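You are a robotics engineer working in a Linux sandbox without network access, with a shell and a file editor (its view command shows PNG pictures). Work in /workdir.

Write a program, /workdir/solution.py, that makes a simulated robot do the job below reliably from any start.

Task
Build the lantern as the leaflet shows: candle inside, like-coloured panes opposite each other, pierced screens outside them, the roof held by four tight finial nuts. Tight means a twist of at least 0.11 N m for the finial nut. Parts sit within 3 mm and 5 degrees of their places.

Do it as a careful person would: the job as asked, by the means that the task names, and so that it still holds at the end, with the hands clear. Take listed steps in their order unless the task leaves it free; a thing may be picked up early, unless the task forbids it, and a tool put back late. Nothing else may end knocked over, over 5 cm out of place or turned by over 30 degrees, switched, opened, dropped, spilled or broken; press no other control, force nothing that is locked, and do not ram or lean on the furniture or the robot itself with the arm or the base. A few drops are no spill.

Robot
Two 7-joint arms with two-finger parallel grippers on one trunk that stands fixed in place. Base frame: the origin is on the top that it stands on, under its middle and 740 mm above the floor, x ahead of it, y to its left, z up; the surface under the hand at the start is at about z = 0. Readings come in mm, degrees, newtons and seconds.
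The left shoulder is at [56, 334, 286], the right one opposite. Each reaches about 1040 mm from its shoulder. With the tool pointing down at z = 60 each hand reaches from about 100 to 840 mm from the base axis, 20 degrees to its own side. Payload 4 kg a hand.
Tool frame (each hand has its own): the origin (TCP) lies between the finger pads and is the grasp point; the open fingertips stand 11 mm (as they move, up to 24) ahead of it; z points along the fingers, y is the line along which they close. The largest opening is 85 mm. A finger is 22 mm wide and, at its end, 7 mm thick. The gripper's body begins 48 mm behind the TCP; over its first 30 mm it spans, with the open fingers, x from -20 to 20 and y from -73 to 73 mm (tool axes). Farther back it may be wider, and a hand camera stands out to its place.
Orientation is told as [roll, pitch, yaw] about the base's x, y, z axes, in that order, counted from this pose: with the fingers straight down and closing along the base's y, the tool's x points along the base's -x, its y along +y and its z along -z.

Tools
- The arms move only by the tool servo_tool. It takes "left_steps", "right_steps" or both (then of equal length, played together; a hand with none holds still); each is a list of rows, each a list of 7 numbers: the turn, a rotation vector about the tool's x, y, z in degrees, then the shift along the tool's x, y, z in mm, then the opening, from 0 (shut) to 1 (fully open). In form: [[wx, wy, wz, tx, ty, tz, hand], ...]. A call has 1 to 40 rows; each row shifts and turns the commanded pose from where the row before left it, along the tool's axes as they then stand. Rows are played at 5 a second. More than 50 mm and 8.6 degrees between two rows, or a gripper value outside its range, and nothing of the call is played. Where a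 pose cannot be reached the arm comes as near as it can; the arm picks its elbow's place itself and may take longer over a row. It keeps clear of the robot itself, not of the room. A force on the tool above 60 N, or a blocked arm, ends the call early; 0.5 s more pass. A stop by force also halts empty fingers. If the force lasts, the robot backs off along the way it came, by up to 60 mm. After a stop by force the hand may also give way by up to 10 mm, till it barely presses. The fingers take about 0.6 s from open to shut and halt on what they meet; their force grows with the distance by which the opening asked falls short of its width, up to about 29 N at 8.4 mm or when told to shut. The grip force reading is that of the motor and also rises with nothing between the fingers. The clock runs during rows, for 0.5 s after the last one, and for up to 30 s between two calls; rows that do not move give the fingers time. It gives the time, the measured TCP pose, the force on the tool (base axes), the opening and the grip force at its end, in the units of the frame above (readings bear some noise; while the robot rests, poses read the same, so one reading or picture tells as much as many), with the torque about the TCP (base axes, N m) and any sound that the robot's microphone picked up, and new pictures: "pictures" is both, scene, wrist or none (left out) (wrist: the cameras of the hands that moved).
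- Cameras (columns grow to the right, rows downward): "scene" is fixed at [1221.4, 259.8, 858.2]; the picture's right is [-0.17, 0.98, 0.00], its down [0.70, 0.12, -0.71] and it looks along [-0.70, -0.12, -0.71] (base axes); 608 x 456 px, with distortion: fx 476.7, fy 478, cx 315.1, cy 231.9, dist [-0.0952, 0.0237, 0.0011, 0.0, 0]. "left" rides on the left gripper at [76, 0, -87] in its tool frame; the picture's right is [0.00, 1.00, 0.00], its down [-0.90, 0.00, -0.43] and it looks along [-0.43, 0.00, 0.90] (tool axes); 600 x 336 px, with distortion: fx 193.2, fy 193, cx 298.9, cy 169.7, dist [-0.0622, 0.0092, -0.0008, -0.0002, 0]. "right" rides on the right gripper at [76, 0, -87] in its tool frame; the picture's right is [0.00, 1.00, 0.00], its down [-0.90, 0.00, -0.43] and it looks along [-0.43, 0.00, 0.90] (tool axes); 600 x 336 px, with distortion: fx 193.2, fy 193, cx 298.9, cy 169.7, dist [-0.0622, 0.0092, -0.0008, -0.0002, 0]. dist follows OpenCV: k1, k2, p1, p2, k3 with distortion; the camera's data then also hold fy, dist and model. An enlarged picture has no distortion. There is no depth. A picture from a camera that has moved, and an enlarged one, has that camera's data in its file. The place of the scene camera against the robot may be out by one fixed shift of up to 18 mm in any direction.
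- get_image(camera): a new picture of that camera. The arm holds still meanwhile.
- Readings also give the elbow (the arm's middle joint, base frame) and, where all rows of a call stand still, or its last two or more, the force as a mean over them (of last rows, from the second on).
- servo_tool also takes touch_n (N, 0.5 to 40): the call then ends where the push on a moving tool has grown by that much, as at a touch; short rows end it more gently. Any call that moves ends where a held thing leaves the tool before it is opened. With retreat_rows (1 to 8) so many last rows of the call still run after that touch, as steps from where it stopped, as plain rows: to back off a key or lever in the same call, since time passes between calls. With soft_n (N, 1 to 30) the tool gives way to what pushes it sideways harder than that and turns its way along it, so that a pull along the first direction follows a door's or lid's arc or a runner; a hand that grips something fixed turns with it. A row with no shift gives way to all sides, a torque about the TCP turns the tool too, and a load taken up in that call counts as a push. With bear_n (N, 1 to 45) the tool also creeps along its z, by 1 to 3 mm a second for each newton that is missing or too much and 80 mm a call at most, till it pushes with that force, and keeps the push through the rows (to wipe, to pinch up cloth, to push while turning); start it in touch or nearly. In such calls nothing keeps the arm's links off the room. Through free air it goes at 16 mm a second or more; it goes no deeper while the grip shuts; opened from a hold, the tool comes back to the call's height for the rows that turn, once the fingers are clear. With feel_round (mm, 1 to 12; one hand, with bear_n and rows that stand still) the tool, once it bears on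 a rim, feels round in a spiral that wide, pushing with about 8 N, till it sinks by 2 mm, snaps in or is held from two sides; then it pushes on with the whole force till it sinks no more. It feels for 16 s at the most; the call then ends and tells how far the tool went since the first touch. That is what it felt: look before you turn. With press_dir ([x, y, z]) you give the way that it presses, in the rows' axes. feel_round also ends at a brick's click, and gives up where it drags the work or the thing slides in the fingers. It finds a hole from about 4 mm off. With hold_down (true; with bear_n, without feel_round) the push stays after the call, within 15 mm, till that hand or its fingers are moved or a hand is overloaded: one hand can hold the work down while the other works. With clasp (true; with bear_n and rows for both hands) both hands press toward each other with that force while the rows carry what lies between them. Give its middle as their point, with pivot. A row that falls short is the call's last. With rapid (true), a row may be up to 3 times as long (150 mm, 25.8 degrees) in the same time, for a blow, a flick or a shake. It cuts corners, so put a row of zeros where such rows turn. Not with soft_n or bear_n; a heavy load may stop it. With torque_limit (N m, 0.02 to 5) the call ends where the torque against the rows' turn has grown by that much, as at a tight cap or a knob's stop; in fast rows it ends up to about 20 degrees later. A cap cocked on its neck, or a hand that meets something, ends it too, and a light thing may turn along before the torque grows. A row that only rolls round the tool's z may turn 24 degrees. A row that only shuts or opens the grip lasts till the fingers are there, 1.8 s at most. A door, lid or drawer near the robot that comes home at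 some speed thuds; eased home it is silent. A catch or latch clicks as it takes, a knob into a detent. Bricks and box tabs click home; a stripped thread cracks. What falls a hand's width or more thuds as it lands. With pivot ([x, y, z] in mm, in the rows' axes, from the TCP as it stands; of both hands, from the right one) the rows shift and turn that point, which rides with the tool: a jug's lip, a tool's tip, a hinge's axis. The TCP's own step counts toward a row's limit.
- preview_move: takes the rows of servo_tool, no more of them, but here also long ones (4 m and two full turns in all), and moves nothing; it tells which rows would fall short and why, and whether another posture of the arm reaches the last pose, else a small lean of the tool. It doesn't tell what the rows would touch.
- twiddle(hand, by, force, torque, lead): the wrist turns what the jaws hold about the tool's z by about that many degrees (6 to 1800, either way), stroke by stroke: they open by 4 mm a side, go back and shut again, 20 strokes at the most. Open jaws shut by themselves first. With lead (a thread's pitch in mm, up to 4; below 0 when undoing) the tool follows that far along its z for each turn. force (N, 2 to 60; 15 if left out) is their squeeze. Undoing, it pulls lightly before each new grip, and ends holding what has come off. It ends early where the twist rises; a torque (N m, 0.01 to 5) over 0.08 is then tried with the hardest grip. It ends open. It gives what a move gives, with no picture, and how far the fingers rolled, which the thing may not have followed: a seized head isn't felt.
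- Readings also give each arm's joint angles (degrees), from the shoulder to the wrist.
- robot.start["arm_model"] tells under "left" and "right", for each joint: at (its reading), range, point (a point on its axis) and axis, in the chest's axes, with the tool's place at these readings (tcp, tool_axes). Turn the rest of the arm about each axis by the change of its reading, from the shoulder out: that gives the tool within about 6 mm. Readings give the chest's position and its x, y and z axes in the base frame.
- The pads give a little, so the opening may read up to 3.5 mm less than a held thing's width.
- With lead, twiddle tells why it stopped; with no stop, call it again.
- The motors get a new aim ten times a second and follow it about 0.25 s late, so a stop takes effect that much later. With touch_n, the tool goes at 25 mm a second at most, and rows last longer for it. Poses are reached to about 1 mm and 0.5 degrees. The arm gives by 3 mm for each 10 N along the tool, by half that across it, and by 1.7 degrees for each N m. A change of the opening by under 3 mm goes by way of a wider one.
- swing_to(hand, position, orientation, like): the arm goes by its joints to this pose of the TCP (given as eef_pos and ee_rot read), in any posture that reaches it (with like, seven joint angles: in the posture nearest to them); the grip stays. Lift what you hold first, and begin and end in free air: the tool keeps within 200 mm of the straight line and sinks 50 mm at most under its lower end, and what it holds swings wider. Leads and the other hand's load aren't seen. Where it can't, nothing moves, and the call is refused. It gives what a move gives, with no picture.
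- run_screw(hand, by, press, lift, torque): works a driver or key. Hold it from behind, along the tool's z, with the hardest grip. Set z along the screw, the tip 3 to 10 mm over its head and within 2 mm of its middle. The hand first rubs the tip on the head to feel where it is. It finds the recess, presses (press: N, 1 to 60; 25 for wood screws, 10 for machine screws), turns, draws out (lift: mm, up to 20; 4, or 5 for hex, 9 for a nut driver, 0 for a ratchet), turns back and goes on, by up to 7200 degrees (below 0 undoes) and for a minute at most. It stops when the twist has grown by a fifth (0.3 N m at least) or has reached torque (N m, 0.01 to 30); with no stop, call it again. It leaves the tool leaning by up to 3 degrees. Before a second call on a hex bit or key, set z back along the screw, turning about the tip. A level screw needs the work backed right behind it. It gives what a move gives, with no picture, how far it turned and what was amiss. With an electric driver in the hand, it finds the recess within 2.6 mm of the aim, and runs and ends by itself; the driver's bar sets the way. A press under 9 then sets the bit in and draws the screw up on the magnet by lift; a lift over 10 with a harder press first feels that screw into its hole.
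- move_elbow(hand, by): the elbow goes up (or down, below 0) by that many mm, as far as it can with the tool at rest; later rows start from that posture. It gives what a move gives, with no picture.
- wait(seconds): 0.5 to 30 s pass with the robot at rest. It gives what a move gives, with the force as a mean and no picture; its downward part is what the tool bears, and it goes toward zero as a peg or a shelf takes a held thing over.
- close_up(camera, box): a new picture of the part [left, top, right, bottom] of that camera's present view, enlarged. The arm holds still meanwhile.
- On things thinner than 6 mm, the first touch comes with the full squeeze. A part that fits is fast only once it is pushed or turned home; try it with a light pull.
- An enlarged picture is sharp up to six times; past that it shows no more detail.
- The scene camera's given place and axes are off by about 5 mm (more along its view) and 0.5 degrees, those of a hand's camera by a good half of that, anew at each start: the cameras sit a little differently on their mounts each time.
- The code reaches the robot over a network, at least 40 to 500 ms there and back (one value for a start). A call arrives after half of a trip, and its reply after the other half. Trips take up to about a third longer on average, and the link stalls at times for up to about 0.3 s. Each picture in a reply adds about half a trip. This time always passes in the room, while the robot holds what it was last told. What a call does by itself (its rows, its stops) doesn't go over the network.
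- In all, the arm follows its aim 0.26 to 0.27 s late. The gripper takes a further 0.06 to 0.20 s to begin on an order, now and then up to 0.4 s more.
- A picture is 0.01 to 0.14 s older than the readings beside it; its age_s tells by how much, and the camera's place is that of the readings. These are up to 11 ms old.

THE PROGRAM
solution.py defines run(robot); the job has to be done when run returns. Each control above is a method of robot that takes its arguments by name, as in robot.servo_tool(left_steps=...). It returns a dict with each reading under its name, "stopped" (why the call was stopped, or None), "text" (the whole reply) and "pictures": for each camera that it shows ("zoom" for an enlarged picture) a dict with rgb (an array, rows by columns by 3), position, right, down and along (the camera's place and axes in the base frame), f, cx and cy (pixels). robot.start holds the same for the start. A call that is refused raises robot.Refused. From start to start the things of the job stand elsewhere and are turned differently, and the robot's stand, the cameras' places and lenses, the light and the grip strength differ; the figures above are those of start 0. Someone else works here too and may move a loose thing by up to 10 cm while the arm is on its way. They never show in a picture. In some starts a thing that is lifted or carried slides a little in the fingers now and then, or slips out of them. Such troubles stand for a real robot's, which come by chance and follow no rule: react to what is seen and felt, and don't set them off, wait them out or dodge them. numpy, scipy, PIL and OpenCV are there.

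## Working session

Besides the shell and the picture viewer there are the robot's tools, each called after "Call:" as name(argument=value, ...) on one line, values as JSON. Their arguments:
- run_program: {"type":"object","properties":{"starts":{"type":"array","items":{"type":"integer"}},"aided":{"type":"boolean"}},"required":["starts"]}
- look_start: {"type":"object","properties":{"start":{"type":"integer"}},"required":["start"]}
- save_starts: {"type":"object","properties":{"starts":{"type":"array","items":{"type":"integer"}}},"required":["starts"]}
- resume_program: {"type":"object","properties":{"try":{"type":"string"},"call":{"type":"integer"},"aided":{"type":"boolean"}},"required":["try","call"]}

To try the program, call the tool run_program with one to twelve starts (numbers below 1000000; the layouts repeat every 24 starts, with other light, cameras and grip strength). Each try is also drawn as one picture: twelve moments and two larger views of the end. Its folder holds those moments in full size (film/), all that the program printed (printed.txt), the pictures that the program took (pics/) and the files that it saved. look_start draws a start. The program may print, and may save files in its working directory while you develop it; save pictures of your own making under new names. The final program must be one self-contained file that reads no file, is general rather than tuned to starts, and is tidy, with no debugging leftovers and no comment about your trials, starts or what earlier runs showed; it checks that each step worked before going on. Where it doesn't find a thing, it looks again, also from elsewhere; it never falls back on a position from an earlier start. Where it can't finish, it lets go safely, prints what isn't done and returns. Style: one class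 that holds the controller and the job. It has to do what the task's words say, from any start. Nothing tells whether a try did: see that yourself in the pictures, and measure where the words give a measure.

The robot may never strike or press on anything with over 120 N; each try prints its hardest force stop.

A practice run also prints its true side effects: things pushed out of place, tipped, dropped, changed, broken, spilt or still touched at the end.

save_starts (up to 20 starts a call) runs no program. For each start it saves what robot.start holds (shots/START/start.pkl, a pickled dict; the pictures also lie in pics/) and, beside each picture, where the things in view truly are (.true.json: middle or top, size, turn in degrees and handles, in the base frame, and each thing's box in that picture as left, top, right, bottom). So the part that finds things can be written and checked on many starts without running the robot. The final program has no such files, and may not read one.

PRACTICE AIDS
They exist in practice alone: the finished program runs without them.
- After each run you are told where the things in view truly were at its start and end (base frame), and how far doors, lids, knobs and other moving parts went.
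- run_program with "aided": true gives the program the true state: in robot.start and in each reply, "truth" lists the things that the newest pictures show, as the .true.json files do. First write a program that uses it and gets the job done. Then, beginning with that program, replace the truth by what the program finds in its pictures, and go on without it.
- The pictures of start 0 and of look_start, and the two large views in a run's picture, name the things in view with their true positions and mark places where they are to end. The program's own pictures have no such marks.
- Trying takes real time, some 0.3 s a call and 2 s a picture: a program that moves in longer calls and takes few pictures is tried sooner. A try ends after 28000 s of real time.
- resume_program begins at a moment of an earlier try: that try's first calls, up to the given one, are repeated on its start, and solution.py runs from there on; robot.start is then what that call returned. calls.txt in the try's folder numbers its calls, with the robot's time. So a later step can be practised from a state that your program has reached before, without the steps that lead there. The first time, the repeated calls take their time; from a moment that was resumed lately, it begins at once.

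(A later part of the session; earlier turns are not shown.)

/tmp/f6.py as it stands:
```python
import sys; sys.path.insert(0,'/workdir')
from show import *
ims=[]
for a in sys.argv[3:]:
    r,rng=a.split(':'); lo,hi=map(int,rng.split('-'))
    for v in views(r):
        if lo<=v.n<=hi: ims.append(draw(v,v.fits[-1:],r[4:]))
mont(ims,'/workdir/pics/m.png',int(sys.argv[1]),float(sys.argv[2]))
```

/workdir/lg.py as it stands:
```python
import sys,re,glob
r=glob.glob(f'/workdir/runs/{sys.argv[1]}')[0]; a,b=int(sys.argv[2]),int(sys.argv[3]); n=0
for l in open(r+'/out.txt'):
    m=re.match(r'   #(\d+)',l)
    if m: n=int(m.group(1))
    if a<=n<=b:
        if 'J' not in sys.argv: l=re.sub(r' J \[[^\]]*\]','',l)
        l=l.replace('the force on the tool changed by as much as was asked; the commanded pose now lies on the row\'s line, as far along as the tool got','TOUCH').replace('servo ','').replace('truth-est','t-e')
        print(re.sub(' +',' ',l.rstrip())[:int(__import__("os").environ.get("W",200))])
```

Call:
run_program(starts=[2,3,4,6,7,8], aided=true)

```text
start 2: the program ran to its end; ended at 901 s after 339 calls; force stops 0; side effects: none; picture: runs/035_start2/film.png
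truly, at the start (base frame, mm): lantern frame middle [361.0, 145.0, 80.0], turned -149.0 degrees; pierced screen middle [255.0, -233.0, 70.0], turned -53.0 degrees; pierced screen middle [296.0, -201.0, 70.0], turned -53.0 degrees; pierced screen middle [338.0, -170.0, 70.0], turned -53.0 degrees; pierced screen middle [379.0, -138.0, 70.0], turned -53.0 degrees; orange pane middle [177.0, -129.0, 70.0], turned -53.0 degrees; purple pane middle [218.0, -97.0, 70.0], turned -53.0 degrees; orange pane middle [260.0, -66.0, 70.0], turned -53.0 degrees; purple pane middle [301.0, -34.0, 70.0], turned -53.0 degrees; pillar candle middle [692.0, 426.0, 22.0], turned -42.0 degrees; lantern roof middle [562.0, 237.0, 48.0], turned -131.0 degrees; finial nut middle [717.0, 60.0, 15.0], turned 168.0 degrees; finial nut middle [700.0, 132.0, 23.0], turned -173.0 degrees; finial nut middle [689.0, 225.0, 23.0], turned -125.0 degrees; finial nut middle [786.0, 129.0, 15.0], turned -117.0 degrees; lantern leaflet middle [469.0, 519.0, 133.0], turned 37.0 degrees
truly, at the end (base frame, mm): lantern frame middle [361.0, 145.0, 80.0], turned -149.0 degrees; pierced screen middle [411.0, 175.0, 80.0], turned -59.0 degrees; pierced screen middle [206.0, 88.0, 1.0], turned 149.0 degrees; pierced screen middle [311.0, 115.0, 80.0], turned -59.0 degrees; pierced screen middle [330.0, 195.0, 80.0], turned -149.0 degrees; orange pane middle [387.0, 101.0, 80.0], turned -149.0 degrees; purple pane middle [404.0, 171.0, 80.0], turned -59.0 degrees; orange pane middle [335.0, 188.0, 80.0], turned -149.0 degrees; purple pane middle [318.0, 119.0, 80.0], turned -59.0 degrees; pillar candle middle [692.0, 426.0, 22.0], turned -42.0 degrees; lantern roof middle [562.0, 237.0, 48.0], turned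 -131.0 degrees; finial nut middle [717.0, 60.0, 15.0], turned 168.0 degrees; finial nut middle [700.0, 132.0, 23.0], turned -173.0 degrees; finial nut middle [689.0, 225.0, 23.0], turned -125.0 degrees; finial nut middle [786.0, 129.0, 15.0], turned -117.0 degrees; lantern leaflet middle [469.0, 519.0, 133.0], turned 37.0 degrees
TROUBLE 96 practice drop
  toppled True 106 purple pane [(90, [30.0, 33.0], 1)]
  pinch at [ 2.1  0.  -8. ] slant -38 tilt 51 142
OK purple pane 1 after 1 upside down 0
TROUBLE 231 practice drop
  toppled True 242 screen [(90, [0.0, 2.0], 306)]
  pinch at [ -0.3  -0.  104.5] slant -39 tilt 51 242
TROUBLE 242 no finger gets under the screen
FAILED screen 3
TROUBLE 254 practice drop
  toppled True 264 screen [(93, [0.0, 12.0], 1), (90, [0.0, 2.0], 331)]
  pinch at [ 29.    0.  -17.8] slant -70 tilt 17 268
TROUBLE 268 the left arm could not get to [ 222. -267.   87.]
  toppled True 278 screen [(93, [0.0, 12.0], 1), (90, [0.0, 2.0], 331)]
  pinch at [-63.6   0.   52.8] slant -60 tilt 27 315
OK screen 4 after 2 upside down 0
   #339 901s servo l [439.3, 400.5, 376.1] [0.1, 0.1, 180.0] o 0.1 F [0.5, 0.5, 0.4] J [27 12 48 84 -9 88 21] 339 calls

start 3: the program ran to its end; ended at 913 s after 389 calls; force stops 0; side effects: none; picture: runs/035_start3/film.png
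truly, at the start (base frame, mm): lantern frame middle [503.0, -29.0, 80.0], turned -153.0 degrees; pierced screen middle [266.0, -231.0, 70.0], turned -45.0 degrees; pierced screen middle [303.0, -194.0, 70.0], turned -45.0 degrees; pierced screen middle [340.0, -158.0, 70.0], turned -45.0 degrees; pierced screen middle [376.0, -121.0, 70.0], turned -45.0 degrees; orange pane middle [175.0, -138.0, 70.0], turned -45.0 degrees; purple pane middle [212.0, -101.0, 70.0], turned -45.0 degrees; orange pane middle [249.0, -65.0, 70.0], turned -45.0 degrees; purple pane middle [285.0, -28.0, 70.0], turned -45.0 degrees; pillar candle middle [746.0, 437.0, 22.0], turned -59.0 degrees; lantern roof middle [587.0, 257.0, 48.0], turned -143.0 degrees; finial nut middle [470.0, 160.0, 15.0], turned -19.0 degrees; finial nut middle [658.0, 118.0, 23.0], turned 50.0 degrees; finial nut middle [763.0, 170.0, 23.0], turned 95.0 degrees; finial nut middle [711.0, 268.0, 23.0], turned 108.0 degrees; lantern sheet board middle [276.0, -129.0, 15.0], turned 45.0 degrees
truly, at the end (base frame, mm): lantern frame middle [503.0, -29.0, 80.0], turned -153.0 degrees; pierced screen middle [425.0, -104.0, 19.0], turned 23.0 degrees; pierced screen middle [530.0, -80.0, 80.0], turned -153.0 degrees; pierced screen middle [452.0, -55.0, 80.0], turned -63.0 degrees; pierced screen middle [366.0, 8.0, 12.0], turned 17.0 degrees; orange pane middle [527.0, -75.0, 80.0], turned -153.0 degrees; purple pane middle [549.0, -6.0, 80.0], turned -63.0 degrees; orange pane middle [480.0, 17.0, 80.0], turned -153.0 degrees; purple pane middle [376.0, 18.0, 2.0], turned -45.0 degrees; pillar candle middle [746.0, 437.0, 22.0], turned -59.0 degrees; lantern roof middle [587.0, 257.0, 48.0], turned -143.0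 degrees; finial nut middle [470.0, 160.0, 15.0], turned -19.0 degrees; finial nut middle [658.0, 118.0, 23.0], turned 50.0 degrees; finial nut middle [763.0, 170.0, 23.0], turned 95.0 degrees; finial nut middle [711.0, 268.0, 23.0], turned 108.0 degrees; lantern leaflet middle [514.0, 493.0, 133.0], turned 44.0 degrees
TROUBLE 100 practice drop
  toppled True 110 purple pane [(94, [0.0, 29.0], 1)]
  pinch at [-51.7   0.   25.2] slant -60 tilt 18 146
TROUBLE 146 the fingers missed the purple pane
  toppled True 156 purple pane [(93, [0.0, 12.0], 1)]
  pinch at [62.8  0.  16. ] slant -70 tilt 21 194
TROUBLE 194 the fingers missed the purple pane
  toppled True 204 purple pane [(93, [0.0, 12.0], 2)]
  pinch at [62.8  0.  34.4] slant -70 tilt 21 242
TROUBLE 242 the fingers missed the purple pane
  toppled True 252 purple pane [(94, [0.0, 12.0], 1)]
  pinch at [63.6  0.  16. ] slant -60 tilt 30 288
TROUBLE 288 the fingers missed the purple pane
FAILED purple pane 1
TROUBLE 318 practice drop
  toppled True 328 screen [(95, [0.0, 25.0], 140)]
  pinch at [  1.6  -0.  104.7] slant -60 tilt 30 328
TROUBLE 328 no finger gets under the screen
FAILED screen 1
TROUBLE 377 practice drop
  toppled False 387 screen [(91, [0.0, 38.0], 214), (94, [1.0, 24.0], 269)]
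TROUBLE 387 not found
FAILED screen 4
   #389 913s servo r [340.3, -370.3, 374.2] [-0.1, -0.1, 179.8] o 85.3 F [-0.3, -0.5, 0.1] J [-36  -4 -26  97  -2  86  11] 389 calls

start 4: the program ran to its end; ended at 1132 s after 411 calls; force stops 0; side effects: lantern screen1 is still touched; picture: runs/035_start4/film.png
truly, at the start (base frame, mm): lantern frame middle [355.0, 122.0, 80.0], turned -1.0 degrees; pierced screen middle [226.0, -207.0, 70.0], turned -41.0 degrees; pierced screen middle [260.0, -167.0, 70.0], turned -41.0 degrees; pierced screen middle [294.0, -128.0, 70.0], turned -41.0 degrees; pierced screen middle [328.0, -89.0, 70.0], turned -41.0 degrees; orange pane middle [129.0, -120.0, 70.0], turned -41.0 degrees; purple pane middle [163.0, -81.0, 70.0], turned -41.0 degrees; orange pane middle [197.0, -42.0, 70.0], turned -41.0 degrees; purple pane middle [231.0, -3.0, 70.0], turned -41.0 degrees; pillar candle middle [747.0, 410.0, 22.0], turned 129.0 degrees; lantern roof middle [535.0, 264.0, 48.0], turned 14.0 degrees; finial nut middle [500.0, -19.0, 15.0], turned -126.0 degrees; finial nut middle [695.0, 93.0, 15.0], turned -139.0 degrees; finial nut middle [676.0, 198.0, 23.0], turned 17.0 degrees; finial nut middle [757.0, 177.0, 15.0], turned 29.0 degrees; lantern sheet board middle [229.0, -104.0, 15.0], turned 49.0 degrees
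truly, at the end (base frame, mm): lantern frame middle [355.0, 122.0, 80.0], turned -1.0 degrees; pierced screen middle [228.0, -204.0, 70.0], turned -41.0 degrees; pierced screen middle [432.0, 3.0, 294.0], turned -90.0 degrees; pierced screen middle [354.0, 63.0, 80.0], turned 179.0 degrees; pierced screen middle [298.0, 123.0, 80.0], turned -91.0 degrees; orange pane middle [406.0, 120.0, 80.0], turned -91.0 degrees; purple pane middle [356.0, 172.0, 80.0], turned -1.0 degrees; orange pane middle [305.0, 123.0, 80.0], turned -91.0 degrees; purple pane middle [354.0, 71.0, 80.0], turned 179.0 degrees; pillar candle middle [747.0, 410.0, 22.0], turned 129.0 degrees; lantern roof middle [535.0, 264.0, 48.0], turned 14.0 degrees; finial nut middle [500.0, -19.0, 15.0], turned -126.0 degrees; finial nut middle [695.0, 93.0, 15.0], turned -139.0 degrees; finial nut middle [676.0, 198.0, 23.0], turned 17.0 degrees; finial nut middle [757.0, 177.0, 15.0], turned 29.0 degrees; lantern sheet board middle [229.0, -104.0, 15.0], turned 49.0 degrees
TROUBLE 77 practice drop
  toppled True 87 orange pane [(68, [0.0, 49.0], 1)]
  pinch at [58.8  0.  58.3] slant -48 tilt 54 123
OK orange pane 2 after 1 upside down 0
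TROUBLE 177 practice drop
  toppled True 187 purple pane [(90, [30.0, 33.0], 0)]
  pinch at [43.7  0.  16. ] slant -50 tilt 40 219
OK purple pane 2 after 1 upside down 0
TROUBLE 301 practice drop
  toppled True 311 screen [(27, [30.0, 142.0], 2)]
  pinch at [45.9  0.  34.9] slant -9 tilt 59 338
TROUBLE 338 the fingers missed the screen
  toppled True 348 screen [(90, [30.0, 32.0], 2)]
  pinch at [ 29.    0.  123.8] slant -40 tilt 50 380
TROUBLE 388 row 1 steps farther than a row can; nothing moved
TROUBLE 396 the right arm could not get to [ 298. -249.  313.]
TROUBLE 404 the right arm could not get to [ 298. -249.  313.]
FAILED screen 3
row 1 steps farther than a row can; nothing moved 411 calls

start 6: the program ran to its end; ended at 871 s after 352 calls; force stops 0; side effects: none; picture: runs/035_start6/film.png
truly, at the start (base frame, mm): lantern frame middle [373.0, 111.0, 80.0], turned -161.0 degrees; pierced screen middle [254.0, -237.0, 70.0], turned -50.0 degrees; pierced screen middle [294.0, -204.0, 70.0], turned -50.0 degrees; pierced screen middle [334.0, -171.0, 70.0], turned -50.0 degrees; pierced screen middle [375.0, -138.0, 70.0], turned -50.0 degrees; orange pane middle [172.0, -136.0, 70.0], turned -50.0 degrees; purple pane middle [212.0, -103.0, 70.0], turned -50.0 degrees; orange pane middle [252.0, -70.0, 70.0], turned -50.0 degrees; purple pane middle [293.0, -37.0, 70.0], turned -50.0 degrees; pillar candle middle [760.0, 387.0, 22.0], turned 130.0 degrees; lantern roof middle [618.0, 260.0, 48.0], turned 42.0 degrees; finial nut middle [605.0, 0.0, 15.0], turned 13.0 degrees; finial nut middle [681.0, 149.0, 23.0], turned -136.0 degrees; finial nut middle [769.0, 135.0, 15.0], turned 133.0 degrees; finial nut middle [847.0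, 166.0, 15.0], turned 94.0 degrees; lantern sheet board middle [274.0, -137.0, 15.0], turned 40.0 degrees
truly, at the end (base frame, mm): lantern frame middle [373.0, 111.0, 80.0], turned -161.0 degrees; pierced screen middle [254.0, -239.0, 70.0], turned -47.0 degrees; pierced screen middle [392.0, 56.0, 80.0], turned -161.0 degrees; pierced screen middle [318.0, 92.0, 80.0], turned 110.0 degrees; pierced screen middle [354.0, 167.0, 80.0], turned -161.0 degrees; orange pane middle [155.0, -14.0, 6.0], turned -47.0 degrees; purple pane middle [420.0, 128.0, 80.0], turned -71.0 degrees; orange pane middle [357.0, 159.0, 80.0], turned -161.0 degrees; purple pane middle [325.0, 95.0, 80.0], turned -71.0 degrees; pillar candle middle [760.0, 387.0, 22.0], turned 130.0 degrees; lantern roof middle [618.0, 260.0, 48.0], turned 42.0 degrees; finial nut middle [605.0, 0.0, 15.0], turned 13.0 degrees; finial nut middle [681.0, 149.0, 23.0], turned -136.0 degrees; finial nut middle [769.0, 135.0, 15.0], turned 133.0 degrees; finial nut middle [847.0, 166.0, 15.0], turned 94.0 degrees; lantern leaflet middle [471.0, 487.0, 133.0], turned 57.0 degrees
TROUBLE 76 practice drop
  toppled False 86 orange pane [(91, [0.0, 13.0], 137)]
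TROUBLE 86 not found
FAILED orange pane 2
TROUBLE 155 practice drop
  toppled True 165 screen [(112, [0.0, 49.0], 1)]
  pinch at [-0.3  0.  -0.3] slant -21 tilt 57 198
OK screen 2 after 1 upside down 0
TROUBLE 231 practice drop
  toppled True 241 screen [(51, [8.0, 88.0], 0)]
  pinch at [45.8  0.  80.6] slant -19 tilt 65 276
TROUBLE 281 the screen can't be made out in the fingers
  toppled True 297 screen [(90, [30.0, 32.0], 2)]
  pinch at [-53.5   0.   71.2] slant -40 tilt 50 327
OK screen 3 after 2 upside down 1
   #352 871s servo l [438.6, 401.8, 377.5] [0.2, -0.2, -179.8] o 0.0 F [0.5, -0.8, 0.7] J [-16  10  -6  82   1  88  10] 352 calls

start 7: the program ran to its end; ended at 1778 s after 437 calls; force stops 0; side effects: none; picture: runs/035_start7/film.png
truly, at the start (base frame, mm): lantern frame middle [453.0, 42.0, 80.0], turned 18.0 degrees; pierced screen middle [222.0, -191.0, 70.0], turned -48.0 degrees; pierced screen middle [261.0, -156.0, 70.0], turned -48.0 degrees; pierced screen middle [300.0, -121.0, 70.0], turned -48.0 degrees; pierced screen middle [338.0, -86.0, 70.0], turned -48.0 degrees; orange pane middle [136.0, -94.0, 70.0], turned -48.0 degrees; purple pane middle [175.0, -59.0, 70.0], turned -48.0 degrees; orange pane middle [214.0, -24.0, 70.0], turned -48.0 degrees; purple pane middle [252.0, 11.0, 70.0], turned -48.0 degrees; pillar candle middle [695.0, 452.0, 22.0], turned -40.0 degrees; lantern roof middle [538.0, 273.0, 48.0], turned -136.0 degrees; finial nut middle [618.0, 91.0, 23.0], turned 24.0 degrees; finial nut middle [637.0, 143.0, 23.0], turned 173.0 degrees; finial nut middle [654.0, 233.0, 23.0], turned 24.0 degrees; finial nut middle [775.0, 326.0, 15.0], turned -1.0 degrees; lantern leaflet middle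 [463.0, 523.0, 133.0], turned 44.0 degrees
truly, at the end (base frame, mm): lantern frame middle [513.0, -24.0, 80.0], turned -53.0 degrees; pierced screen middle [238.0, -184.0, 70.0], turned -40.0 degrees; pierced screen middle [245.0, -157.0, 84.0], turned -39.0 degrees; pierced screen middle [305.0, -104.0, 70.0], turned -40.0 degrees; pierced screen middle [342.0, -63.0, 70.0], turned -40.0 degrees; orange pane middle [90.0, -156.0, 6.0], turned -40.0 degrees; purple pane middle [174.0, -60.0, 70.0], turned -40.0 degrees; orange pane middle [358.0, -219.0, 2.0], turned 137.0 degrees; purple pane middle [240.0, 20.0, 70.0], turned -40.0 degrees; pillar candle middle [695.0, 452.0, 22.0], turned -40.0 degrees; lantern roof middle [538.0, 273.0, 48.0], turned -136.0 degrees; finial nut middle [639.0, 108.0, 23.0], turned 16.0 degrees; finial nut middle [637.0, 143.0, 23.0], turned 173.0 degrees; finial nut middle [654.0, 233.0, 23.0], turned 24.0 degrees; finial nut middle [775.0, 326.0, 15.0], turned -1.0 degrees; lantern sheet board middle [240.0, -82.0, 15.0], turned 50.0 degrees
6 115
TROUBLE 130 row 1 steps farther than a row can; nothing moved
  toppled False 143 orange pane [(42, [284.0, 414.0], 339)]
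TROUBLE 143 not found
FAILED orange pane 1
TROUBLE 158 the right arm was stopped on its way
  toppled True 178 orange pane [(94, [0.0, 13.0], 1), (90, [0.0, 3.0], 275)]
  pinch at [  0.4  -0.  104.7] slant -63 tilt 26 178
TROUBLE 178 no finger gets under the orange pane
FAILED orange pane 2
TROUBLE 195 the left arm could not get to [471.  46. 213.]
  toppled False 212 purple pane []
TROUBLE 212 not found
FAILED purple pane 1
TROUBLE 226 the right arm was stopped on its way
  toppled False 243 purple pane []
TROUBLE 243 not found
FAILED purple pane 2
TROUBLE 260 the screen can't be taken where it is
  toppled False 272 screen []
TROUBLE 272 not found
FAILED screen 1
TROUBLE 288 the screen can't be taken where it is
  toppled False 300 screen []
TROUBLE 300 not found
FAILED screen 2
TROUBLE 314 practice drop
  toppled True 326 screen [(28, [27.0, 141.0], 0)]
  pinch at [46.1  0.  53.4] slant -0 tilt 66 327
TROUBLE 327 the left arm could not get to [440. 400. 376.]
  toppled True 340 screen [(28, [27.0, 141.0], 0)]
  pinch at [46.1  0.  81. ] slant -0 tilt 66 341
TROUBLE 341 the left arm could not get to [440. 400. 376.]
  toppled True 354 screen [(28, [27.0, 141.0], 0)]
  pinch at [-45.3   0.   43.8] slant -26 tilt 48 355
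TROUBLE 355 the left arm could not get to [440. 400. 376.]
  toppled True 368 screen [(28, [27.0, 141.0], 1)]
  pinch at [44.7  0.  52.7] slant -38 tilt 60 369
TROUBLE 369 the left arm could not get to [440. 400. 376.]
FAILED screen 3
TROUBLE 378 the screen has been moved
  toppled True 390 screen [(28, [27.0, 141.0], 1)]
  pinch at [  0.2   0.  124.8] slant -19 tilt 19 391
TROUBLE 391 the left arm could not get to [440. 400. 376.]
  toppled True 403 screen [(28, [27.0, 141.0], 0)]
  pinch at [ 19.9   0.  124.9] slant -9 tilt 37 404
TROUBLE 404 the left arm could not get to [440. 400. 376.]
  toppled True 417 screen [(28, [27.0, 141.0], 1)]
  pinch at [ -0.    0.  124.5] slant -30 tilt 3 418
TROUBLE 418 the left arm could not get to [440. 400. 376.]
  toppled True 431 screen [(28, [27.0, 141.0], 1)]
  pinch at [-28.8   0.  124.8] slant -19 tilt 19 432
TROUBLE 432 the left arm could not get to [440. 400. 376.]
FAILED screen 4
   #437 1778s swing r [340.2, -370.1, 375.6] [0.0, -0.1, 179.9] o 85.1 F [0.5, -0.6, -0.1] J [-5 -4  3 98  0 86  8] hardest press of base, trunk or arm so far: 92 N | stops so far: 2 437 calls

start 8: the program ran to its end; ended at 1042 s after 422 calls; force stops 0; side effects: none; picture: runs/035_start8/film.png
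truly, at the start (base frame, mm): lantern frame middle [453.0, 92.0, 80.0], turned -133.0 degrees; pierced screen middle [230.0, -208.0, 70.0], turned -42.0 degrees; pierced screen middle [265.0, -169.0, 70.0], turned -42.0 degrees; pierced screen middle [300.0, -131.0, 70.0], turned -42.0 degrees; pierced screen middle [334.0, -92.0, 70.0], turned -42.0 degrees; orange pane middle [134.0, -120.0, 70.0], turned -42.0 degrees; purple pane middle [169.0, -81.0, 70.0], turned -42.0 degrees; orange pane middle [204.0, -43.0, 70.0], turned -42.0 degrees; purple pane middle [239.0, -4.0, 70.0], turned -42.0 degrees; pillar candle middle [720.0, 445.0, 22.0], turned 135.0 degrees; lantern roof middle [543.0, 302.0, 48.0], turned -134.0 degrees; finial nut middle [534.0, -25.0, 15.0], turned 72.0 degrees; finial nut middle [700.0, 122.0, 15.0], turned 17.0 degrees; finial nut middle [676.0, 249.0, 23.0], turned -148.0 degrees; finial nut middle [756.0, 167.0, 15.0], turned -146.0 degrees; lantern leaflet middle [436.0, 523.0, 133.0], turned 51.0 degrees
truly, at the end (base frame, mm): lantern frame middle [453.0, 92.0, 80.0], turned -133.0 degrees; pierced screen middle [226.0, -211.0, 70.0], turned -43.0 degrees; pierced screen middle [244.0, -172.0, 71.0], turned -63.0 degrees; pierced screen middle [413.0, 49.0, 80.0], turned -43.0 degrees; pierced screen middle [371.0, -5.0, 5.0], turned -51.0 degrees; orange pane middle [490.0, 59.0, 80.0], turned -133.0 degrees; purple pane middle [487.0, 129.0, 80.0], turned -43.0 degrees; orange pane middle [416.0, 127.0, 80.0], turned -133.0 degrees; purple pane middle [295.0, 50.0, 6.0], turned -51.0 degrees; pillar candle middle [720.0, 445.0, 22.0], turned 135.0 degrees; lantern roof middle [543.0, 302.0, 48.0], turned -134.0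 degrees; finial nut middle [534.0, -25.0, 15.0], turned 72.0 degrees; finial nut middle [700.0, 122.0, 15.0], turned 17.0 degrees; finial nut middle [676.0, 249.0, 23.0], turned -148.0 degrees; finial nut middle [756.0, 167.0, 15.0], turned -146.0 degrees; lantern leaflet middle [436.0, 523.0, 133.0], turned 51.0 degrees
TROUBLE 96 practice drop
  toppled True 106 purple pane [(94, [0.0, 13.0], 1)]
TROUBLE 106 no finger gets under the purple pane
FAILED purple pane 1
TROUBLE 137 practice drop
  toppled True 147 screen [(94, [0.0, 12.0], 1)]
  pinch at [-62.8   0.   43.6] slant -70 tilt 20 185
TROUBLE 185 the fingers missed the screen
  toppled True 196 screen [(94, [0.0, 12.0], 1)]
  pinch at [-62.8   0.   43.6] slant -70 tilt 20 235
TROUBLE 235 the fingers missed the screen
  toppled True 245 screen [(94, [0.0, 12.0], 1)]
  pinch at [-62.8   0.   52.8] slant -70 tilt 20 282
TROUBLE 282 the fingers missed the screen
  toppled True 292 screen [(94, [0.0, 11.0], 1)]
  pinch at [-62.8   0.   43.6] slant -70 tilt 20 331
TROUBLE 331 the fingers missed the screen
FAILED screen 1
TROUBLE 361 practice drop
  toppled True 371 screen [(30, [30.0, 138.0], 1), (94, [0.0, 11.0], 238)]
  pinch at [45.9  0.  44.1] slant -9 tilt 59 398
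TROUBLE 403 the screen can't be made out in the fingers
  toppled False 419 screen [(47, [6.0, 135.0], 31), (94, [0.0, 11.0], 245)]
TROUBLE 419 not found
FAILED screen 3
   #422 1042s swing r [340.2, -370.3, 375.8] [0.3, -0.1, -179.8] o 85.4 F [-0.5, 0.2, -0.2] J [-9 -4  0 98  0 86  8] 422 calls
```

```bash
cd /workdir; head -12 runs/035_start7/printed.txt; W=250 python3 lg.py 035_start7 110 158 J| grep -v "rack \[" ; echo; W=250 python3 lg.py 035_start4 378 392 J| grep -v "rack \["
```

```text
TROUBLE 57 practice drop
  toppled True 67 orange pane [(50, [8.0, 91.0], 0)]
  pinch at [41.2  0.  87.4] slant -49 tilt 26 115
TROUBLE 130 row 1 steps farther than a row can; nothing moved
  toppled False 143 orange pane [(42, [284.0, 414.0], 339)]
TROUBLE 143 not found
FAILED orange pane 1
TROUBLE 158 the right arm was stopped on its way
  toppled True 178 orange pane [(94, [0.0, 13.0], 1), (90, [0.0, 3.0], 275)]
  pinch at [  0.4  -0.  104.7] slant -63 tilt 26 178
TROUBLE 178 no finger gets under the orange pane
FAILED orange pane 2
 #110 249s r [219.3, -2.0, 224.8] [-23.2, -12.8, 27.2] o 3.2 F [-0.7, 0.6, -0.3] J [ -76 -24 -147 102 14 66 126]
 #111 251s r [218.2, -1.5, 233.3] [-23.2, -12.8, 27.2] o 3.2 F [0.2, -0.3, -1.5] J [ -76 -23 -147 102 14 68 126]
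 #112 252s r [219.0, -1.6, 240.8] [-23.3, -12.8, 27.2] o 3.2 F [0.8, -0.5, -0.8] J [ -76 -23 -147 101 14 69 126]
 #113 254s r [220.5, -2.0, 249.4] [-22.8, -13.0, 27.1] o 3.2 F [-0.3, 1.2, -0.9] J [ -75 -22 -146 100 14 70 127]
 #114 255s r [219.6, -3.3, 257.3] [-22.8, -13.0, 27.1] o 3.2 F [-0.3, 0.4, 0.1] J [ -75 -21 -146 100 14 71 127]
 #115 256s r [219.6, -3.3, 257.2] [-22.9, -13.0, 27.1] o 3.2 F [-0.3, 0.5, -1.0] J [ -75 -21 -146 100 14 71 127]
 #116 263s r [430.3, -37.4, 329.3] [0.0, 50.0, -89.7] o 3.2 F [0.0, -0.1, -1.1] J [-133 -23 -123 106 -68 85 121]
 #117 268s l [290.0, 141.7, 351.4] [0.7, -69.9, -90.8] o 26.2 F [0.0, 0.5, 0.4] J [ 21 9 51 135 -59 96 -30]
 #119 271s l [570.8, 142.2, 352.9] [0.0, -70.0, -89.8] o 26.2 F [0.2, 0.0, 0.4] J [ 6 39 31 86 -79 103 -52]
 match #118 toppled 0.77 [429.4 58.4 361.1] y-89.8 t139.6
 match #120 toppled 0.60 [429.4 58.4 361.1] y-89.8 t139.6
 #121 275s l [427.9, 81.9, 392.6] [0.1, -40.2, -90.0] o 26.2 F [0.0, -0.6, -0.7] J [ 37 9 35 95 -46 80 -82]
 #122 277s l [429.1, 77.7, 385.8] [0.0, -40.2, -90.0] o 26.2 F [-1.3, 0.0, -0.3] J [ 37 10 35 96 -47 78 -82]
 #123 280s l [429.5, 46.3, 346.2] [0.0, -40.2, -90.0] o 26.2 F [0.8, 0.7, 0.0] J [ 41 13 35 101 -50 72 -79]
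 #124 282s l [429.6, 46.4, 346.6] [0.1, -40.7, -90.0] o 3.1 F [-0.7, 1.2, 0.5] J [ 40 13 35 101 -51 72 -78]
 #125 284s r [430.2, -37.6, 329.2] [0.0, 50.0, -89.7] o 26.2 F [0.4, 0.0, 0.6] J [-133 -23 -123 106 -68 85 122]
 #126 286s r [430.8, -83.6, 368.3] [0.0, 50.0, -89.7] o 26.2 F [-0.5, -0.4, -0.2] J [-136 -20 -120 102 -64 92 120]
 #127 291s r [341.3, -369.7, 375.3] [-0.1, -0.2, -179.8] o 26.2 F [0.2, 0.2, 0.7] J [-99 -15 -69 96 -14 90 31]
 #128 296s swing r [340.2, -370.3, 375.6] [0.0, 0.1, 180.0] o 26.2 F [0.0, -0.1, -0.1] J [-6 -4 2 98 0 86 8]
 #129 313s l [430.9, 16.9, 322.6] [143.8, -25.4, 58.9] o 3.1 F [0.1, 0.4, -0.1] J [ 22 122 -151 41 5 118 -83] left hand out of reach, approached as far as the arm can: row 29 (row 29: joint 6 at its end (1 is at the shoulder); short by 1.0 mm and 7.0
orange pane 1 row 1 steps farther than a row can; nothing moved
 #131 315s r [340.2, -370.4, 375.8] [0.0, 0.2, 180.0] o 26.2 F [-0.4, -0.6, 0.4] J [-6 -4 2 98 0 86 8]
 #132 324s l [430.9, 16.8, 322.7] [143.8, -25.4, 58.9] o 3.1 F [0.3, -0.4, -0.7] J [ 22 122 -151 41 5 118 -83] left hand out of reach, approached as far as the arm can: row 2 (row 2: joint 6 at its end (1 is at the shoulder); short by 1.0 mm and 8.0 
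the left arm could not get to [214. -24. 158.]
 #133 333s l [430.8, 16.7, 322.7] [143.8, -25.4, 58.9] o 3.1 F [-0.4, 0.3, 0.1] J [ 22 122 -151 41 5 118 -83] left hand out of reach, approached as far as the arm can: row 2 (row 2: joint 6 at its end (1 is at the shoulder); short by 0.0 mm and 8.0 d
the left arm could not get to [214. -24. 158.]
 #134 334s l [430.4, 17.0, 316.3] [144.3, -25.1, 58.7] o 3.1 F [0.9, -1.1, -1.2] J [ 20 122 -145 40 1 118 -80] left hand out of reach, approached as far as the arm can: row 2 (row 2: joint 6 at its end (1 is at the shoulder); short by 4.0 mm and 1.0 
row 1 steps farther than a row can; nothing moved
STEP set_sheet ['orange pane', 0] # 135 cpu 126
 #136 338s r [227.9, -87.1, 312.4] [0.3, -0.2, 130.6] o 85.5 F [-0.2, -0.1, 0.3] J [-51 -25 -75 105 -24 83 -68] the left wrist leant on something, up to 5 N
 #138 340s r [289.5, 49.1, 313.4] [0.3, -0.2, 138.8] o 85.5 F [0.6, 0.1, 0.4] J [ -80 -36 -101 81 -36 91 -65]
 #140 349s r [225.7, 80.4, 313.4] [-0.1, 0.0, -11.9] o 85.5 F [-0.1, -0.9, 0.6] J [ -93 -21 -147 82 -11 80 114] the left wrist leant on something, up to 6 N
 #142 351s r [155.3, -51.3, 312.2] [-0.1, 0.2, -4.2] o 85.5 F [1.0, -0.9, 0.2] J [ -78 0 -145 106 0 74 109]
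 match #141 toppled 0.48 [268.7 -69.8 9.3] y-130.8 t23.0
 toppled False [213.6 -24.1 132. ] y131.9 t180.0
 orange pane t-e [-71.6 -73.9 0. ] yaw 8.1 tilt 0 180.0
orange pane 1 not found
 #144 388s r [339.7, -368.9, 374.8] [0.0, -0.4, 179.9] o 85.5 F [0.5, 0.3, -0.2] J [-128 5 -122 97 4 86 5]
 #145 395s swing r [340.4, -370.1, 375.6] [-0.1, 0.1, 179.8] o 85.5 F [0.2, 0.4, 0.4] J [-5 -4 4 98 0 86 8]
 #146 402s l [430.3, 17.0, 315.2] [144.6, -25.5, 58.6] o 3.1 F [0.4, 0.3, 0.3] J [ 20 122 -145 41 1 118 -81] left hand out of reach, approached as far as the arm can: row 2 (row 2: joint 6 at its end (1 is at the shoulder); short by 1.0 mm and 8.0 de
the left arm could not get to [214. -24. 158.]
 #147 410s l [431.5, 17.0, 315.4] [144.5, -25.5, 59.1] o 3.1 F [0.6, -0.6, -0.2] J [ 20 122 -145 41 2 118 -80] left hand out of reach, approached as far as the arm can: row 2 (row 2: joint 6 at its end (1 is at the shoulder); short by 1.0 mm and 8.0 
the left arm could not get to [214. -24. 158.]
 #148 411s l [432.6, 16.3, 307.0] [145.4, -25.9, 59.2] o 3.1 F [0.3, 0.3, -0.4] J [ 20 122 -144 40 2 118 -80] left hand out of reach, approached as far as the arm can: row 2 (row 2: joint 6 at its end (1 is at the shoulder); short by 3.0 mm and 1.0 d
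row 1 steps farther than a row can; nothing moved
STEP set_sheet ['orange pane', 180] # 149 cpu 344
 #150 415s r [110.2, -165.2, 208.0] [-0.1, 0.1, -107.5] o 85.5 F [-0.1, 0.0, 0.3] J [ 29 -14 -33 136 -9 56 16]
 match #151 orange pane 0.86 [142.5 -97.8 8. ] y139.8 t0.0
 inspect right orange pane True [142.5 -97.8 8. ] y139.8 t0.0
 orange pane t-e [-0.5 -0.2 0. ] yaw 0.2 tilt 0 0.0
 choose orange pane ('take tw34 lean0 hold', '[ 0. 0. 105.] y180.0 t180.0', False) 0.0s
 #152 419s r [141.1, -98.4, 174.6] [-0.4, -0.1, -40.0] o 26.0 F [0.0, -0.1, -0.2] J [ 39 5 -33 131 4 46 65]
 match #153 orange pane 0.89 [142.3 -98.2 8. ] y-40.1 t0.0
 confirm orange pane True [-0. -0.2 0. ]
 orange pane t-e [-0.4 0. 0. ] yaw 0.1 tilt 0 0.0
 #154 421s r [142.4, -97.9, 165.0] [0.0, 0.3, -40.1] o 26.0 F [-1.2, 0.6, -0.2] J [ 39 6 -33 132 5 43 64]
 #155 425s r [142.3, -98.6, 112.4] [0.0, 0.3, -40.1] o 26.0 F [0.4, 0.5, 1.3] J [ 45 15 -30 138 14 30 54]
 #156 427s r [142.6, -98.4, 112.7] [0.1, -0.2, -40.1] o 3.2 F [0.7, -0.1, 0.3] J [ 46 15 -29 137 15 30 53]
 #157 429s r [142.5, -98.7, 132.4] [0.1, -0.1, -40.1] o 3.2 F [-0.1, 0.4, -0.9] J [ 42 12 -32 136 11 35 57]
 #158 434s r [392.4, -4.0, 312.5] [4.3, 1.8, -143.1] o 3.2 F [-9.8, 4.0, 1.9] J [ 38 22 -15 79 10 79 -16] the left upper arm leant on something, up to 95 N | hardest press of base, trunk or arm so far: 92 N | stops so far: 1 | stopped in row 19 (left
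orange pane 2 the right arm was stopped on its way

 #378 1066s r [337.8, -198.8, 216.4] [-49.5, 0.1, -132.4] o 2.2 F [0.0, 0.1, -1.1] J [-16 35 -19 101 -22 84 55]
 #379 1068s r [337.2, -200.5, 224.5] [-49.5, 0.1, -132.5] o 2.2 F [0.7, 0.2, -0.3] J [-17 34 -19 101 -22 85 55]
 #380 1069s r [337.1, -200.5, 224.3] [-49.5, 0.1, -132.5] o 2.2 F [0.0, -0.1, -0.6] J [-17 34 -19 101 -22 85 55]
 #381 1073s r [431.4, 29.5, 362.6] [0.0, 0.2, -89.9] o 2.2 F [-0.4, -0.9, -0.6] J [ 31 31 -27 57 13 94 37]
 #382 1083s l [351.2, 160.8, 274.3] [6.7, 4.8, 117.5] o 26.1 F [-0.3, -1.1, -0.3] J [ 6 8 -19 106 -6 68 41]
 #383 1086s l [290.6, -2.6, 203.0] [0.1, 2.7, 63.0] o 26.1 F [0.0, -0.1, 0.4] J [ 29 22 -33 104 12 57 51]
 #384 1088s move_ l [290.8, -2.6, 202.6] [0.1, 2.7, 62.5] o 26.1 F [0.1, 0.7, 0.1] J [ 38 20 -19 104 5 56 58] left hand out of reach, approached as far as the arm can: row 1
 #385 1090s l [289.5, 0.6, 147.8] [-0.4, 2.5, 60.2] o 26.1 F [-0.4, 1.1, 0.4] J [ 39 25 -19 110 8 46 58]
 #387 1098s l [326.7, -1.4, 197.1] [0.8, 3.0, 81.8] o 26.1 F [-0.6, 0.2, 0.5] J [ 38 22 -15 101 4 56 44] left hand out of reach, approached as far as the arm can: row 5 (row 5: the arm would meet the other arm; short by 5.0 mm and 3.0 degrees)
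screen 3 row 1 steps farther than a row can; nothing moved
 #389 1101s l [326.2, -1.5, 199.3] [0.7, 3.0, 81.6] o 26.1 F [1.2, 1.0, -0.5] J [ 38 22 -15 101 4 56 44] left hand out of reach, approached as far as the arm can: row 2 (row 2: the arm would meet the other arm; short by 42.0 mm and 8.0 degrees)
the left arm could not get to [440. 400. 376.]
 #390 1102s l [326.2, -1.4, 199.1] [0.7, 3.0, 81.6] o 26.1 F [0.3, 0.2, -0.3] J [ 38 22 -15 101 4 56 44] left hand out of reach, approached as far as the arm can: row 1 (row 1: the arm would meet the other arm; short by 41.0 mm and 8.0 degrees)
the left arm could not get to [440. 400. 376.]
 #391 1104s l [326.2, -1.4, 199.1] [0.7, 3.0, 81.6] o 26.1 F [-0.4, 0.4, -0.8] J [ 38 22 -15 101 4 56 44] left hand out of reach, approached as far as the arm can: row 1 (row 1: the arm would meet the other arm; short by 43.0 mm and 8.0 degrees)
the left arm could not get to [440. 400. 376.]
 #392 1106s r [431.3, 29.4, 362.2] [0.4, 0.3, -89.9] o 2.2 F [0.4, 0.0, 0.1] J [ 31 31 -27 58 14 94 37] right hand out of reach, approached as far as the arm can: row 1 (row 1: the arm would meet the other arm; short by 39.0 mm and 8.0 degrees)
the right arm could not get to [ 338. -200. 161.]
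```

```bash
cd /workdir && W=130 python3 lg.py 035_start8 148 162| grep -v "match\|rack \["; echo; W=130 python3 lg.py 035_start3 253 266| grep -v "match\|rack \[";echo; W=130 python3 lg.py 035_start2 279 295| grep -v "match\|rack \["; echo; W=150 python3 lg.py 035_start4 312 326| grep -v "match\|rack \["; grep -h "match #\(27[89]\|28[01]\)" runs/035_start6/out.txt;  grep -h "match #\(40[0-3]\)" runs/035_start8/out.txt
```

```text
 #148 390s l [439.8, 399.7, 376.2] [-0.2, 0.0, -180.0] o 85.1 F [-0.3, 0.8, -0.6]
 #149 396s r [437.5, -105.3, 86.2] [-19.7, -4.6, -138.7] o 32.2 F [0.0, 0.5, 0.4]
 #150 400s r [419.3, -91.8, 30.0] [-19.6, -4.6, -138.7] o 32.2 F [-0.5, 0.3, 0.5] stopped in row 17 (right hand): TOUCH
 #152 401s r [419.3, -91.8, 30.1] [-19.6, -4.6, -138.7] o 32.2 F [0.7, -0.4, 1.3]
 #153 403s r [419.3, -91.8, 30.0] [-19.6, -4.6, -138.7] o 0.1 F [0.6, 0.2, -0.3]
 #154 404s r [420.2, -91.8, 37.2] [-19.6, -4.6, -138.7] o 0.1 F [0.2, 0.2, 0.1]
 #156 406s r [419.8, -92.1, 45.0] [-19.6, -4.6, -138.7] o 0.1 F [-0.9, -0.6, 0.3]
 #157 407s r [419.6, -91.8, 53.6] [-19.6, -4.6, -138.7] o 0.1 F [-0.4, -0.7, 0.5]
 #158 408s r [418.3, -92.9, 62.1] [-19.6, -4.6, -138.7] o 0.1 F [0.2, 0.1, 0.1]
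 #159 410s r [420.1, -91.6, 69.6] [-19.6, -4.6, -138.7] o 0.1 F [0.2, -0.5, -0.2]
 #160 411s r [419.5, -91.8, 78.0] [-19.6, -4.6, -138.7] o 0.1 F [-0.1, 1.0, -0.1]
 #162 412s r [419.4, -91.8, 85.0] [-19.6, -4.6, -138.7] o 0.1 F [0.2, 0.3, -0.1]

 #253 575s l [438.8, 399.9, 375.5] [0.1, 0.2, -180.0] o 0.0 F [0.3, 0.2, -0.1]
 #254 580s r [290.5, 57.3, 81.4] [29.6, -4.1, -144.1] o 23.6 F [1.8, -0.5, 0.2]
 #255 584s r [306.2, 31.7, 29.9] [29.6, -4.0, -143.6] o 23.6 F [0.3, 0.9, 1.4]
 #257 586s r [306.4, 31.4, 29.6] [29.6, -4.0, -143.6] o 0.0 F [-0.8, 0.7, 0.4]
 #258 587s r [306.3, 31.2, 37.1] [29.6, -4.0, -143.6] o 0.0 F [-0.3, 0.6, 0.0]
 #260 589s r [305.3, 30.9, 45.4] [29.6, -4.0, -143.6] o 0.0 F [0.4, 0.1, -0.8]
 #261 590s r [305.3, 31.1, 52.7] [29.6, -4.0, -143.6] o 0.0 F [-0.9, 0.4, -0.5]
 #262 591s r [305.2, 31.0, 61.9] [29.6, -4.0, -143.6] o 0.0 F [0.0, 0.6, 0.0]
 #263 593s r [305.7, 31.0, 70.1] [29.6, -4.0, -144.1] o 0.0 F [-0.2, 0.9, 0.0]
 #264 594s r [305.8, 30.1, 77.4] [29.6, -4.0, -144.1] o 0.0 F [-0.2, -0.1, -0.8]
 #266 595s r [305.5, 29.8, 85.9] [29.6, -4.0, -144.1] o 0.0 F [0.1, 0.6, 0.2]

 #279 781s l [441.4, 400.7, 375.5] [0.1, 0.0, 179.6] o 31.7 F [-0.5, -0.5, 0.5]
 #280 785s r [149.9, -163.8, 85.1] [-27.2, -3.4, 1.3] o 23.5 F [0.4, -0.4, -0.2]
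 #281 789s r [153.7, -189.3, 29.7] [-27.2, -3.3, 1.2] o 23.2 F [-1.1, 0.1, 0.9] stopped in row 17 (right hand): TOUCH
 #283 791s r [153.8, -189.2, 29.7] [-27.2, -3.4, 1.2] o 23.2 F [0.1, 0.9, -0.4]
 #284 792s r [153.7, -189.3, 30.0] [-27.5, -3.2, 1.3] o 5.7 F [-0.2, 0.7, 1.1]
 #285 794s r [153.4, -190.0, 37.6] [-27.4, -3.2, 1.3] o 5.0 F [0.7, -0.1, 0.2]
 #287 796s r [153.5, -189.4, 45.0] [-27.4, -3.2, 1.3] o 3.8 F [-0.5, -0.9, 0.4]
 #288 797s r [152.8, -189.8, 53.6] [-27.3, -3.3, 1.3] o 3.3 F [0.7, -0.2, -0.2]
 #289 798s r [153.7, -189.3, 61.3] [-27.3, -3.3, 1.3] o 3.3 F [0.5, -0.5, -0.4]
 #290 800s r [153.6, -189.6, 69.6] [-27.2, -3.3, 1.3] o 2.7 F [1.9, 0.3, 0.3]
 #291 802s r [153.3, -189.1, 77.0] [-27.2, -3.3, 1.2] o 2.2 F [0.0, 0.5, 0.1]
 #293 804s r [153.0, -188.1, 85.2] [-27.2, -3.3, 1.2] o 2.2 F [0.6, -0.5, 0.1]
 #294 805s r [153.5, -189.1, 93.1] [-27.1, -3.4, 1.2] o 2.2 F [-0.3, -0.1, -0.5]
 #295 807s r [153.3, -188.7, 101.7] [-27.2, -3.4, 1.2] o 2.2 F [-1.0, 0.7, 0.5]

 #312 895s l [439.6, 398.2, 378.1] [0.1, -0.1, -179.8] o 0.1 F [0.7, -0.1, -0.4]
 #313 902s r [314.7, -241.3, 94.7] [-42.0, -45.9, -176.9] o 16.1 F [0.5, -0.2, -1.0]
 #314 907s r [279.4, -201.4, 62.4] [-42.0, -45.9, -176.8] o 16.1 F [0.5, -0.1, 0.7]
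 #316 909s r [279.5, -201.5, 62.4] [-42.0, -45.9, -176.9] o 7.5 F [0.0, 0.2, -0.4]
 #317 911s r [279.3, -201.8, 62.5] [-41.9, -46.0, -177.0] o 6.1 F [-1.4, -1.4, 0.4]
 #318 918s r [279.3, -201.8, 62.5] [-41.9, -46.0, -177.0] o 6.1 F [-1.5, -1.3, 0.8]
 #319 920s r [280.2, -201.2, 70.4] [-41.9, -45.9, -177.0] o 3.7 F [-1.3, 0.0, -0.5]
 #321 927s r [280.1, -201.2, 70.3] [-41.9, -45.9, -177.0] o 3.7 F [1.3, 0.9, -1.0]
 #322 929s r [279.4, -201.9, 79.3] [-42.6, -46.0, -176.1] o 3.1 F [0.3, 0.2, -0.5]
 #323 931s r [280.7, -201.5, 87.3] [-42.5, -45.6, -176.2] o 2.3 F [-0.1, -0.1, 0.6]
 #324 933s r [279.6, -202.2, 95.9] [-42.0, -45.4, -176.5] o 2.3 F [-0.6, 0.9, 0.0]
 #325 934s r [280.0, -202.0, 103.6] [-42.5, -45.9, -176.2] o 2.3 F [-0.3, 0.1, -0.1]
 #326 936s r [280.9, -201.9, 111.5] [-42.5, -45.9, -176.2] o 2.3 F [-0.5, -0.7, -0.8]
     match #279 toppled 0.38 [430.3  52.1 342.8] y-91.1 t126.4
     match #281 toppled 0.60 [430.3  52.1 342.8] y-91.1 t126.4
     match #401 toppled 0.57 [430.2 -42.9 243.7] y-92.4 t43.2
     match #403 toppled 0.32 [430.2 -42.9 243.7] y-92.4 t43.2
```

```bash
cd /workdir && python3 /tmp/f6.py 5 0.6 035_start8:147-185 035_start4:311-338 035_start6:243-281 035_start8:372-403
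```

```text
(no output)
```

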